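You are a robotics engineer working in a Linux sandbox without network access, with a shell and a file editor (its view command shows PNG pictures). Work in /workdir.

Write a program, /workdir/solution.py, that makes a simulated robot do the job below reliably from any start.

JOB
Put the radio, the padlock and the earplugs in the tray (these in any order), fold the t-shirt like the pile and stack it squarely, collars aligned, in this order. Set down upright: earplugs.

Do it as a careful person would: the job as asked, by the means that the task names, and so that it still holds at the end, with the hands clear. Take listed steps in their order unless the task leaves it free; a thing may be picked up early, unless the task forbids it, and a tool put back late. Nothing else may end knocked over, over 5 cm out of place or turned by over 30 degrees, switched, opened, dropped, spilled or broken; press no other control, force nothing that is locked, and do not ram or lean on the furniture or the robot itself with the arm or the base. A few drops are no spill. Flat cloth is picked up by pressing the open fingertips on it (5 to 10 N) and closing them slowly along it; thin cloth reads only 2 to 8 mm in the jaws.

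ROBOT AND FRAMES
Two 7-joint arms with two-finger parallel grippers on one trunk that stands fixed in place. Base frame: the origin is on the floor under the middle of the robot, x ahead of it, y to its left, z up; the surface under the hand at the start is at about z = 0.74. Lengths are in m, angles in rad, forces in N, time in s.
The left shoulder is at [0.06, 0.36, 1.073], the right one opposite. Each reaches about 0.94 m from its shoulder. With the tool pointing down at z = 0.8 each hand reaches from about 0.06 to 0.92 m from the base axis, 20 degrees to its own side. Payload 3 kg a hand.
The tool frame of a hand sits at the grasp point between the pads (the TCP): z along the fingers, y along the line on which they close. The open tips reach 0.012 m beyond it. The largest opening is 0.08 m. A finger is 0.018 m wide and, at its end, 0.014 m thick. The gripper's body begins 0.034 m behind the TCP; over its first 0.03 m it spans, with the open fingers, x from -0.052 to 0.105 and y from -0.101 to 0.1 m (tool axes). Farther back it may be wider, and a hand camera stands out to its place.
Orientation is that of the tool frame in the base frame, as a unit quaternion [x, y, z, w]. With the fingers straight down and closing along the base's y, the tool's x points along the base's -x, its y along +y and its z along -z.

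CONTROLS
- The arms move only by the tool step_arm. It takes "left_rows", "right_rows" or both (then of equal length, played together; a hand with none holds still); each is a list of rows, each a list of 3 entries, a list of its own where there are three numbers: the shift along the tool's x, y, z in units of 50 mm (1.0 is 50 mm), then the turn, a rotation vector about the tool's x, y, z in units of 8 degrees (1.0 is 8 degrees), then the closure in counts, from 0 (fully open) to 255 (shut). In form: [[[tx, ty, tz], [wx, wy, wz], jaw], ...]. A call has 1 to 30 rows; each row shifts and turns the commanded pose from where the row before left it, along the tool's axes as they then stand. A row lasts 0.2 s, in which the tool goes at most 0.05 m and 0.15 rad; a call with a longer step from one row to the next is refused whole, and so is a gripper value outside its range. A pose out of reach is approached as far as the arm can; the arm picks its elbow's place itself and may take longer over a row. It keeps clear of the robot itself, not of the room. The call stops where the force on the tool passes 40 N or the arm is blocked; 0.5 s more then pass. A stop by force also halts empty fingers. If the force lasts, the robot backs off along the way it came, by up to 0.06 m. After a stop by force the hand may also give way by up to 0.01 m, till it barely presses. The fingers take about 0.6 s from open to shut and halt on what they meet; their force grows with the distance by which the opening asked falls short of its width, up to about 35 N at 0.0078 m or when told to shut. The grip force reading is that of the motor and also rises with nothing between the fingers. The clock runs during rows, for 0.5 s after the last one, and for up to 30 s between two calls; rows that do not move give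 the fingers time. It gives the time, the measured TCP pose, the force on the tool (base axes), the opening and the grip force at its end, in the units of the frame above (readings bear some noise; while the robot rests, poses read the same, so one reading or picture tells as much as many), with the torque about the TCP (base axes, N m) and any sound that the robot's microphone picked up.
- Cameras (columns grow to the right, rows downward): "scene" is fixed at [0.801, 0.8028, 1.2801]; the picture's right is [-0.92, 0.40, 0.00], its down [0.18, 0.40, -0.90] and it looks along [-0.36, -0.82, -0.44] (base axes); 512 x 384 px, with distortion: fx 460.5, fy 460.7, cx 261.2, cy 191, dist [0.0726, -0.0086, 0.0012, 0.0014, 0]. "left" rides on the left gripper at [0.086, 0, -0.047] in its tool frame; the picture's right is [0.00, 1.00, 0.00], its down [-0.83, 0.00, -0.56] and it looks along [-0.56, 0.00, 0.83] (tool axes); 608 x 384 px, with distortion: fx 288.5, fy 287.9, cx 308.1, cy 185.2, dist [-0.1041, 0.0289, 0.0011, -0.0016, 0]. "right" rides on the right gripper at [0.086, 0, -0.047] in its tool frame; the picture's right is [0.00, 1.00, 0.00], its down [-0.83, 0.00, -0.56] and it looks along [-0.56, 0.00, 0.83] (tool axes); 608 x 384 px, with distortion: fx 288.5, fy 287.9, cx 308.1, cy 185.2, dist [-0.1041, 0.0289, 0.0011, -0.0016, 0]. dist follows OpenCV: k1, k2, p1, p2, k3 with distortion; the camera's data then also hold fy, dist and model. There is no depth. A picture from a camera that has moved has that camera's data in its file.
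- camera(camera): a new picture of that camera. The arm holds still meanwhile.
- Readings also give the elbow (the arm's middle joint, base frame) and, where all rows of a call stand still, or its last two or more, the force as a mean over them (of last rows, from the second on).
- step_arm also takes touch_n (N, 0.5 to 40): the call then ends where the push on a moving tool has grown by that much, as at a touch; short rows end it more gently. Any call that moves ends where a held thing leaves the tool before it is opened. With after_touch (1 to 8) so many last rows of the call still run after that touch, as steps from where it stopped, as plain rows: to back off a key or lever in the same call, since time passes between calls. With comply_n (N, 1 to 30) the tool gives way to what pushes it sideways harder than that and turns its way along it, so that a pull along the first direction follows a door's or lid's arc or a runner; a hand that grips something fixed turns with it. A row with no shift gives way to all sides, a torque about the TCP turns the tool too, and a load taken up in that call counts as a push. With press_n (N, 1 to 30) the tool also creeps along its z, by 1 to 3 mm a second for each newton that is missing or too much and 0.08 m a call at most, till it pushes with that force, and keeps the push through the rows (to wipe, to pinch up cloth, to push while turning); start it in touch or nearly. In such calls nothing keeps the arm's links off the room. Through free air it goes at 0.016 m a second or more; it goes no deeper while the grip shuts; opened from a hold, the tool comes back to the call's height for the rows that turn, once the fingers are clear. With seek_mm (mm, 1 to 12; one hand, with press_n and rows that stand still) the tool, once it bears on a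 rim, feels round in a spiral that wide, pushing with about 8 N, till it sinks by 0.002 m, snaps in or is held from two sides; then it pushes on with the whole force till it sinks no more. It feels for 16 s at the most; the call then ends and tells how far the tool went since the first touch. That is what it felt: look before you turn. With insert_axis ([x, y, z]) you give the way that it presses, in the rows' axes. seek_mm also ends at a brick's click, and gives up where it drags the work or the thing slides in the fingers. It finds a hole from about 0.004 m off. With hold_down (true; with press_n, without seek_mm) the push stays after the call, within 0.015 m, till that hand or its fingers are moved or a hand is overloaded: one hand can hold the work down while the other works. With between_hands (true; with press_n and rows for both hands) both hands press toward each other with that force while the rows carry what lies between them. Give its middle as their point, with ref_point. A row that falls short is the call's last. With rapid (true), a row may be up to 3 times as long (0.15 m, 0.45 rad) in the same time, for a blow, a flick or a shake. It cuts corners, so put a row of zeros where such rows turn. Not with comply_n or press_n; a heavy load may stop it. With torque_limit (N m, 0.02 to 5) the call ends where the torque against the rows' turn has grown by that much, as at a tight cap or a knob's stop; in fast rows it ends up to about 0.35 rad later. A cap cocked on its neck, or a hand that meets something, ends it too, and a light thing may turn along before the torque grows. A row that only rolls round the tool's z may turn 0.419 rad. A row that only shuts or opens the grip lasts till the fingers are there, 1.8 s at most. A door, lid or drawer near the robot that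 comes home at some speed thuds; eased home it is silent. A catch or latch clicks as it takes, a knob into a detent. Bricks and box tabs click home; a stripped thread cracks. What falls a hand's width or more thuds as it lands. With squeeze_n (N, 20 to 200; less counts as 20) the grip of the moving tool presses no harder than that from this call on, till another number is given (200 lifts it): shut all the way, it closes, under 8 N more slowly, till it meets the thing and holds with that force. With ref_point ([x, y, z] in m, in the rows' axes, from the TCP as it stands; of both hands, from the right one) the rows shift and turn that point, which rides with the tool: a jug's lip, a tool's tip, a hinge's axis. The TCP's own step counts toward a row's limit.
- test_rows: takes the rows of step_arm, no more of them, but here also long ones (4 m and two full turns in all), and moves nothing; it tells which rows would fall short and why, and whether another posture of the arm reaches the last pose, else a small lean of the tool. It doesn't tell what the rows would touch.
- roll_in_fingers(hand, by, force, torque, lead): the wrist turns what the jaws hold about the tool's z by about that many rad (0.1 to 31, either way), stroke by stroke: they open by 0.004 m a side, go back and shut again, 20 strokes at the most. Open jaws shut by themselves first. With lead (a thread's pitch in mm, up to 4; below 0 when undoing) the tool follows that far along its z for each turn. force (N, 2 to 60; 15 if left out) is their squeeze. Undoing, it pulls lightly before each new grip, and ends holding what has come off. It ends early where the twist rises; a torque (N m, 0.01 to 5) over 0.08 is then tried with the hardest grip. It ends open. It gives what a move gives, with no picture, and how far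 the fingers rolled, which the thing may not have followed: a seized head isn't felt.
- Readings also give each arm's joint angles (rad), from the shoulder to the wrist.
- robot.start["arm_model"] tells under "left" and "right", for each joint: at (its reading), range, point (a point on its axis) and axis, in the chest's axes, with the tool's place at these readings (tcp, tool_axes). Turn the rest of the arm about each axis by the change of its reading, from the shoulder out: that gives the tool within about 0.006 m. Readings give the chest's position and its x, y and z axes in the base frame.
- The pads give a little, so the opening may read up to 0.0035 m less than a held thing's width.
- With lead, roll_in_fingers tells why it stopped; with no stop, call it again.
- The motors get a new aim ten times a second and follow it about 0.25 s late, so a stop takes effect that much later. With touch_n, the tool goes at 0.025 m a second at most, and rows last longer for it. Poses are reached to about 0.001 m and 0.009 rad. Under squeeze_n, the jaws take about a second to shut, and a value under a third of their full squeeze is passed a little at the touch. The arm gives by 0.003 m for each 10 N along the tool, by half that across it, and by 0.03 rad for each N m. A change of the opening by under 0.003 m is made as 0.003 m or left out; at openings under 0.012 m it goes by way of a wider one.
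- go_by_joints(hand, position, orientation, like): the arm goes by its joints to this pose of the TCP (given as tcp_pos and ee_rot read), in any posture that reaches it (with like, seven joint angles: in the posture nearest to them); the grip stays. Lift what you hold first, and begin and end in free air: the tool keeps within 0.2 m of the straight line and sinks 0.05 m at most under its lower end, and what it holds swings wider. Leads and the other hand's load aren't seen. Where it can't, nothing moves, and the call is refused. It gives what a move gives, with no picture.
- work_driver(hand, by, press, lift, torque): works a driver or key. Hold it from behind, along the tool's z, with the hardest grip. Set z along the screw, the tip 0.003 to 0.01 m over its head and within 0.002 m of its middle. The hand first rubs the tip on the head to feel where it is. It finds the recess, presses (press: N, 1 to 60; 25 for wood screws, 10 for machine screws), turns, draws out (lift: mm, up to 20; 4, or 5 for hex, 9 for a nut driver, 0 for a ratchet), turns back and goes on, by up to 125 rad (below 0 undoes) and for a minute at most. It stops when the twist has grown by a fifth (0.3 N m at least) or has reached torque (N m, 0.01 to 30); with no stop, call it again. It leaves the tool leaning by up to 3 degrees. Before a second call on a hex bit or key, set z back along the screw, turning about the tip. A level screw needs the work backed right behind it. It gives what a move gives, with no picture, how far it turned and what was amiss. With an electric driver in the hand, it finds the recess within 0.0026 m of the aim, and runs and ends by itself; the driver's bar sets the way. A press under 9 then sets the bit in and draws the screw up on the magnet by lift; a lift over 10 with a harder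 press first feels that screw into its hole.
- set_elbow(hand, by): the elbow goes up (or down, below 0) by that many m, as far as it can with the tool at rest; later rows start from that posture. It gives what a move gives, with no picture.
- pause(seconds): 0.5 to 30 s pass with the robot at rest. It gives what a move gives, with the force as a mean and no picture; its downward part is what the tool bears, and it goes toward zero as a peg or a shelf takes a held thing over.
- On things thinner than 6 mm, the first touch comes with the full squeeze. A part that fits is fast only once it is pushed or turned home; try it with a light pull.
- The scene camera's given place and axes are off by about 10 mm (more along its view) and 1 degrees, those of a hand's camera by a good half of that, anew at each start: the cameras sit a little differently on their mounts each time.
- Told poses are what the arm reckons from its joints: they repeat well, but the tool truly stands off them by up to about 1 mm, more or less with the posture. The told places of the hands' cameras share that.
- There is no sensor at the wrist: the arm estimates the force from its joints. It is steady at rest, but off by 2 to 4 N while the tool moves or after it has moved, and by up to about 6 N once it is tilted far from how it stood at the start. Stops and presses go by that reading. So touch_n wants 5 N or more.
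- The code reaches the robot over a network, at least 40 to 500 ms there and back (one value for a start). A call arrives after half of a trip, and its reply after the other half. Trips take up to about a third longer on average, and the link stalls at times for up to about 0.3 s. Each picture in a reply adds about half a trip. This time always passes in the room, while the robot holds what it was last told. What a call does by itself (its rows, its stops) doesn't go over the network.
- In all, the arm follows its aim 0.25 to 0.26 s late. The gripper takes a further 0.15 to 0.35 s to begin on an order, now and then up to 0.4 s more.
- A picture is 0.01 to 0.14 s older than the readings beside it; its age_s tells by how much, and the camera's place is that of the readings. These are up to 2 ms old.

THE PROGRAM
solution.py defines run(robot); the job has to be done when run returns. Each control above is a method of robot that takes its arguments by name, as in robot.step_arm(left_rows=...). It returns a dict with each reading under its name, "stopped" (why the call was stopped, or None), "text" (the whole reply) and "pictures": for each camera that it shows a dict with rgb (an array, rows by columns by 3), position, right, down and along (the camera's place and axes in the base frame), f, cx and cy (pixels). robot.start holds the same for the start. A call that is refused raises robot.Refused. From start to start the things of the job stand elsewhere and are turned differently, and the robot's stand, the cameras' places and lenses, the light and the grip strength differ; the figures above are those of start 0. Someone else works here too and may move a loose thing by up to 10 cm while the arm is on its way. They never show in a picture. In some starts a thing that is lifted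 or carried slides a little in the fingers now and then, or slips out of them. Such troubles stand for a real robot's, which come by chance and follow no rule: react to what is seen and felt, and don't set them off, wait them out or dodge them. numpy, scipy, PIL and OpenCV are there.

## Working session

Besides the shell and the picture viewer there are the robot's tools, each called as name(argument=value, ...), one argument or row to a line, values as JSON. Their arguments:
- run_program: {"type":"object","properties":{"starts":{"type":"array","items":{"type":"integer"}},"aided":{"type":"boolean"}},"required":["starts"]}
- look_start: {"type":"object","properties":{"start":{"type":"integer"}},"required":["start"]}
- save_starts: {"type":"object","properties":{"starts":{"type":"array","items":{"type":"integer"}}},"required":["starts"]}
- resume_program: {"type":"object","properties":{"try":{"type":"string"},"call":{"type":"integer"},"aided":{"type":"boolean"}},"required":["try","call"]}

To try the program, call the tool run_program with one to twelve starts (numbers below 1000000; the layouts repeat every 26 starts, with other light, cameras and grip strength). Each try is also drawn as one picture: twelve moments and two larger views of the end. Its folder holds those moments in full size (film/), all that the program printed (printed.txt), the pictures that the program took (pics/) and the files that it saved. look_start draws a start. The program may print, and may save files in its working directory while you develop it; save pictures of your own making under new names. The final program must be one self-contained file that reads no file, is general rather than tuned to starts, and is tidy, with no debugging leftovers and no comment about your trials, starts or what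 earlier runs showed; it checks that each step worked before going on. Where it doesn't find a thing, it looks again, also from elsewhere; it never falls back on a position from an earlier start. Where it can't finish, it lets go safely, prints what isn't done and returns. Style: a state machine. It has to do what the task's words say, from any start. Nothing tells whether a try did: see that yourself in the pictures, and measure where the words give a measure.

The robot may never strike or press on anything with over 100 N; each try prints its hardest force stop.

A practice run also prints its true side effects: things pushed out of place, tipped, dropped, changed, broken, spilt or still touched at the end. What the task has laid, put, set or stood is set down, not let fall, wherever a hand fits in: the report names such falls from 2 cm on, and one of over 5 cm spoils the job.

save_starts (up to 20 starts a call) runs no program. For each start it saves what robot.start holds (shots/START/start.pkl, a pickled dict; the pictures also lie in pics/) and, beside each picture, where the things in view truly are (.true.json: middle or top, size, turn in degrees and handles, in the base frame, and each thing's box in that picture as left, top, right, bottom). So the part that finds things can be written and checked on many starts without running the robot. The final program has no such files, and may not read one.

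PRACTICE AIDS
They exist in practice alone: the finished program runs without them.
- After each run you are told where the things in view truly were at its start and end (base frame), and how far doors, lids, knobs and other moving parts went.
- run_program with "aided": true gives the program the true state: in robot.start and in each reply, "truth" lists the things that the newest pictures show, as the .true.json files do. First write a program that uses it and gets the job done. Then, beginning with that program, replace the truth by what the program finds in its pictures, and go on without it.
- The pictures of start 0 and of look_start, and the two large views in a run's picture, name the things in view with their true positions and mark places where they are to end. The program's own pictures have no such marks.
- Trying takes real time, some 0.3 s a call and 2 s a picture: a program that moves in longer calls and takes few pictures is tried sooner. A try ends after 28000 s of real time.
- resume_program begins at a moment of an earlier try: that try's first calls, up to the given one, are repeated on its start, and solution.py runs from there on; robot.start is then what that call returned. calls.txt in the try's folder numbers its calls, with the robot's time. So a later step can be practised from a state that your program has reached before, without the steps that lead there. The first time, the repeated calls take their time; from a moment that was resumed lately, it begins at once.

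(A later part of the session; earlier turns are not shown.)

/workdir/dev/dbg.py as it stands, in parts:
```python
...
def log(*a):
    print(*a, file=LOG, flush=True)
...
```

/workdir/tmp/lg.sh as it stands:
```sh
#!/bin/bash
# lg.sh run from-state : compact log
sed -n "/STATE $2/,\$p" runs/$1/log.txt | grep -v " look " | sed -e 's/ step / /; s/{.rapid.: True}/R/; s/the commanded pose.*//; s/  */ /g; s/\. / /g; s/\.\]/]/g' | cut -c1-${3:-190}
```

View /workdir/tmp/a.png

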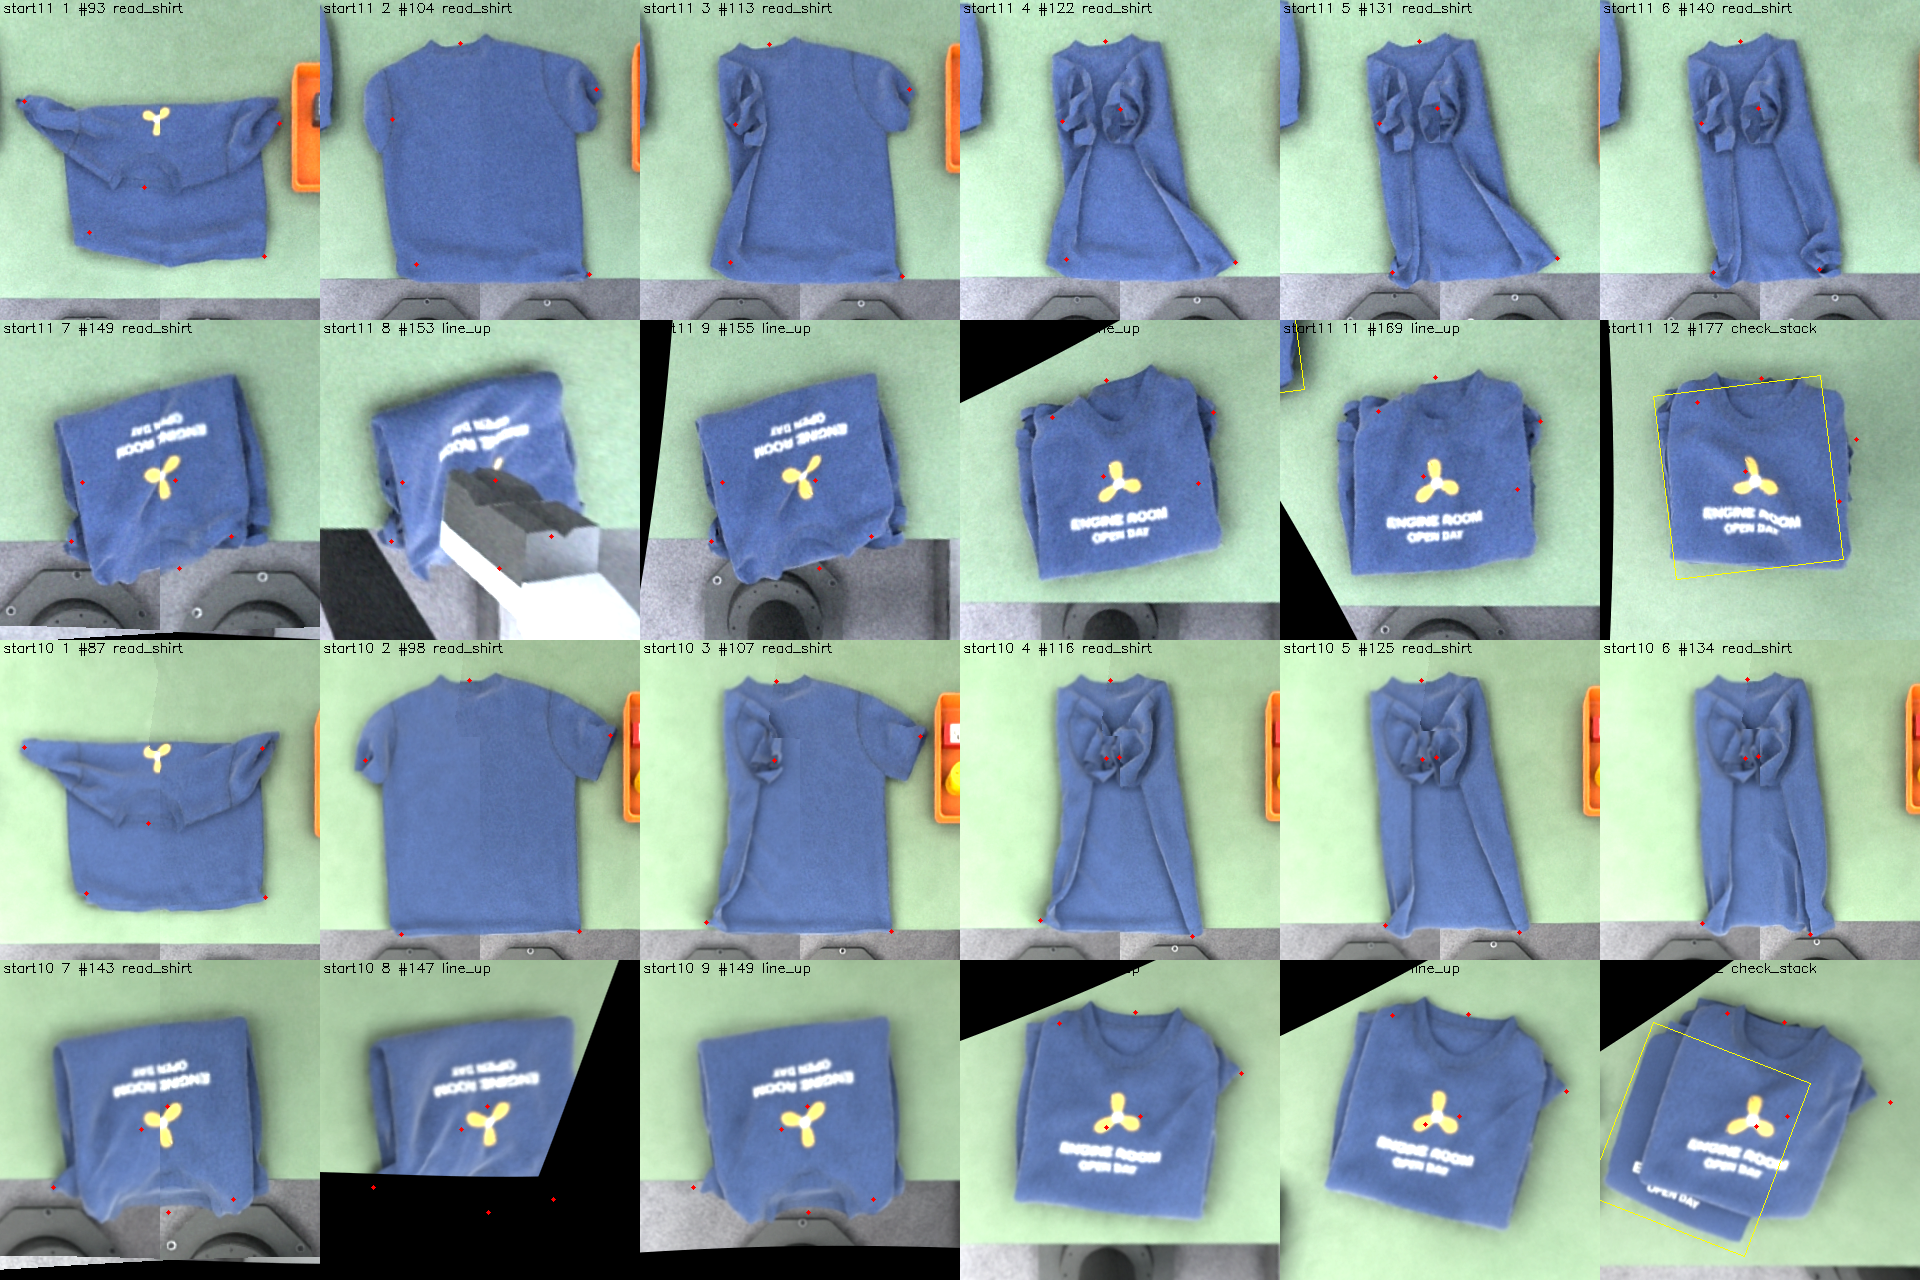

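```bash
cd /workdir && export PYTHONPATH=$PYTHONPATH:tmp; python3 tmp/V.py 7 274 015_start1:1.. 015_start9:1.. 015_start0:1.. ; cat > tmp/sh.sh <<'E'
#!/bin/bash
for r in "$@"; do echo "== $r"; grep -E "SHIRT|TROUBLE|  area|stopped in" runs/$r/log.txt | grep -v "touch_n" | sed 's/array//g; s/np.float64//g; s/[()]//g; s/ PILE.*//; s/ pile .*//; s/  */ /g; s/, /,/g; s/0\./\./g' | paste -sd' ' | sed 's/ SHIRT/\n/g; s/TROUBLE/\nTROUBLE/g; s/ #/\n  #/g' | cut -c1-260; done
E
chmod +x tmp/sh.sh; tmp/sh.sh 015_start1 015_start9 015_start0; tmp/lg.sh 015_start19 read_shirt 200 | head -20
```

```text
== 015_start1

 -> take_tip [[.642,.02,.002],[.688,-.049,.004],[.668,-.102,.001],[.687,.077,.001],[.793,-.083,.009]] open .17 top .828 c [.709,-.026]  area .032 sheet None packet None drag None 
 -> shake_out [[.466,-.311,.002],[.459,.006,.001],[.741,.133,.006],[.726,-.297,.016],[.591,-.09,.006]] open .6 top .778 c [.637,-.115]  area .1102 sheet None packet None drag None 
 -> fold_side [[.397,-.247,.011],[.384,.069,-.004],[.685,.104,.008],[.724,-.258,.003],[.831,-.039,.002]] open .9 top .769 c [.617,-.059]  area .1614 sheet [ .614,-.056],[.47 ,.352],.066 packet None drag None 
 -> fold_side [[.398,-.246,.013],[.388,.082,-.002],[.686,.015,.011],[.726,-.255,.003],[.831,-.029,.002]] open .75 top .785 c [.618,-.074]  area .1315 sheet [ .608,-.05 ],[.47 ,.352],.092 packet None drag None 
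 -> fold_side [[.419,-.241,.008],[.387,.082,-.002],[.685,.03,.012],[.698,-.034,.007],[.831,-.028,.002]] open .58 top .786 c [.616,-.046]  area .0994 sheet [ .608,-.05 ],[.47 ,.352],.094 packet None drag None 
 -> fold_side [[.422,-.255,.008],[.371,.06,-.017],[.668,.032,.011],[.687,-.031,.007],[.82,-.016,.002]] open .57 top .786 c [.605,-.048]  area .0972 sheet [ .597,-.043],[.47 ,.352],.126 packet None drag None 
 -> fold_half [[.394,-.142,.019],[.371,.061,-.017],[.668,.032,.011],[.687,-.031,.007],[.82,-.016,.002]] open .53 top .786 c [.605,-.045]  area .0919 sheet [ .598,-.044],[.47 ,.352],.124 packet None drag None 
 -> line_up [[.384,-.136,.009],[.367,.05,-.037],[.456,-.023,.011],[.443,-.092,.014],[.354,-.071,-.049]] open .28 top .779 c [.45,-.062]  area .039 sheet None packet [ .471,-.058],[.183,.231],-3.02 drag None 
 -> line_up [[.632,.008,.013],[.65,-.191,.012],[.542,-.099,.008],[.567,-.029,.014],[.686,-.07,.002]] open .31 top .779 c [.557,-.06]  area .0387 sheet None packet [ .538,-.059],[.186,.228],-.173 drag -1,-.0 
 -> line_up [[.925,.046,.013],[.872,-.151,.013],[.805,-.026,.008],[.852,.032,.014],[.949,-.047,.002]] open .32 top .778 c [.831,.006]  area .0547 sheet None packet [.86 ,.007],[.24 ,.231],-.173 drag -1,-.0 
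 -> line_up [[.925,.049,.013],[.885,-.15,.013],[.81,-.03,.008],[.854,.031,.014],[.955,-.042,.002]] open .32 top .778 c [.835,.003]  area .0522 sheet None packet [.846,.002],[.228,.238],-.173 drag -1,-.0 
 -> line_up [[.925,.049,.013],[.885,-.15,.013],[.81,-.03,.008],[.854,.031,.014],[.955,-.042,.002]] open .32 top .778 c [.835,.003]  area .0514 sheet None packet [.845,.003],[.226,.237],-.173 drag -1,-.0 
 -> line_up [[.925,.049,.013],[.885,-.15,.013],[.81,-.03,.008],[.854,.031,.014],[.955,-.042,.002]] open .32 top .778 c [.835,.003]  area .052 sheet None packet [.845,.003],[.227,.237],-.173 drag -1,-.0
== 015_start9

TROUBLE pick_item the fingers met something beside the radio line 1381 
 -> take_tip [[.601,-.119,.002],[.646,-.188,.004],[.625,-.241,.001],[.647,-.063,.001],[.75,-.224,.009]] open .18 top .828 c [.667,-.166]  area .031 sheet None packet None drag None 
 -> shake_out [[.459,-.368,.002],[.479,-.046,.002],[.762,.021,.001],[.717,-.401,.005],[.611,-.18,.006]] open .62 top .779 c [.661,-.205]  area .1127 sheet None packet None drag None 
 -> fold_side [[.379,-.31,-.01],[.383,.029,-.002],[.741,.108,.003],[.739,-.37,.01],[.837,-.143,.003]] open .92 top .771 c [.627,-.139]  area .1656 sheet [ .61 ,-.133],[.47 ,.352],.018 packet None drag None 
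 -> fold_side [[.383,-.311,-.008],[.38,-.047,.014],[.717,-.091,.017],[.739,-.369,.01],[.837,-.135,.002]] open .75 top .784 c [.626,-.157]  area .1297 sheet [ .608,-.131],[.47 ,.352],.027 packet None drag None 
 -> fold_side [[.412,-.302,.007],[.38,-.047,.013],[.719,-.085,.017],[.73,-.145,.016],[.838,-.134,.002]] open .57 top .784 c [.625,-.13]  area .0975 sheet [ .609,-.13 ],[.47 ,.352],.031 packet None drag None 
 -> fold_half [[.396,-.228,.015],[.379,-.046,.013],[.718,-.085,.017],[.728,-.146,.017],[.838,-.135,.002]] open .55 top .784 c [.624,-.129]  area .0948 sheet [ .608,-.129],[.47 ,.352],.035 packet None drag None 
 -> take_tip [[.399,-.226,.015],[.381,-.028,.012],[.7,-.045,.017],[.725,-.13,.017],[.836,-.12,.002]] open .61 top .78 c [.622,-.108]  area .1043 sheet None packet None drag None
== 015_start0

 -> take_tip [[.67,.021,.002],[.75,.001,.004],[.771,-.053,.001],[.665,.093,.001],[.851,.046,.009]] open .18 top .828 c [.75,.031]  area .0333 sheet None packet None drag None 
 -> shake_out [[.597,-.236,.002],[.522,.048,.003],[.794,.165,.009],[.752,-.29,.003],[.629,-.044,.006]] open .55 top .778 c [.683,-.075]  area .1023 sheet None packet None drag None 
 -> shake_out [[.437,-.188,-.012],[.438,.088,-.017],[.689,.185,.01],[.713,-.235,.001],[.822,-.028,.002]] open .82 top .764 c [.608,-.041]  area .1417 sheet None packet None drag None 
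TROUBLE shake_out the fingers took no cloth line 1527 
 -> shake_out [[.438,-.188,-.009],[.437,.085,-.015],[.689,.185,.01],[.713,-.235,.001],[.822,-.028,.002]] open .82 top .764 c [.608,-.041]  area .1414 sheet None packet None drag None
STATE read_shirt after #69 cpu 12.6
 #70 [111.3|179] n=1 r:[ 0.745 -0.288 0.87 ] g56.3 F[-2 -1 0] 
 #71 [112.1|180] n=1 r:[ 0.745 -0.289 0.91 ] g56.3 F[ 1 -1 -0] 
 #72 [115.6|183] go_b n= {'hand': 'right'} l:[0.42 0.4 1.08] g56.3 F[ 1 0 -2] r:[ 0.618 -0.136 1.19 ] g56.3 F[-2 -1 2] 
 #73 [118.4|186] go_b n= {'hand': 'left'} l:[0.618 0.243 1.19 ] g56.3 F[ 3 1 -1] r:[ 0.618 -0.136 1.19 ] g56.3 F[0 1 2] 
 SHIRT -> take_tip [[0.689, 0.168, 0.002], [0.742, 0.104, 0.004], [0.727, 0.049, 0.001], [0.727, 0.229, 0.001], [0.85, 0.082, 0.009]] open 0.18 top 0.828 c [0.759, 0.129] PILE [([0.847, 0.517], -76.0)
 area 0.0308 sheet None packet None drag None pile (array([0.831, 0.51 ]), array([0.221, 0.195]), np.float64(0.194))
STATE take_tip after #75 cpu 12.9
 #76 [122.1|193] go_b n= {'hand': 'left'} l:[0.42 0.4 1.08] g56.3 F[ 2 2 -2] r:[ 0.618 -0.136 1.19 ] g56.3 F[-1 -0 0] 
 #77 [126.1|204] n=15 R r:[0.717 0.234 0.853] g30.1 F[ 1 -2 -0] stopped in row 12 (right hand): the force on the tool passed its limit
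TROUBLE take_tip the arm did not get there (stopped in row 12 (right hand): the force on the tool passed its limit at 40 N (the readings are from after the stop); 
 #78 [126.9|211] n=19 r:[0.717 0.234 0.853] g30.1 F[ 1 -3 -1] stopped in row 1 (right hand): the arm was blocked; 
STATE read_shirt after #78 cpu 13.3
 #79 [128.0|221] n=19 r:[0.717 0.235 0.855] g30.1 F[-0 -2 -1] stopped in row 2 (right hand): the arm was blocked; 
TROUBLE read_shirt the arm did not get there (stopped in row 2 (right hand): the arm was blocked; 
 #80 [128.9|230] n=19 r:[0.719 0.235 0.86 ] g30.1 F[-0 -1 -0] stopped in row 2 (right hand): the force on the tool passed its limit 
 SHIRT -> read_shirt [[0.689, 0.168, 0.002], [0.742, 0.104, 0.004], [0.727, 0.049, 0.001], [0.727, 0.229, 0.001], [0.85, 0.082, 0.009]] open 0.18 top 0.827 c [0.76, 0.13] PILE [([0.847, 0.517], -76.0)
 area 0.0308 sheet None packet None drag None pile (array([0.831, 0.51 ]), array([0.221, 0.195]), np.float64(0.194))
STATE read_shirt after #80 cpu 13.6
 #81 [130.2|240] n=19 r:[0.724 0.236 0.872] g30.1 F[ 0 -1 -1] stopped in row 2 (right hand): the arm was blocked (forearm on somethi
```

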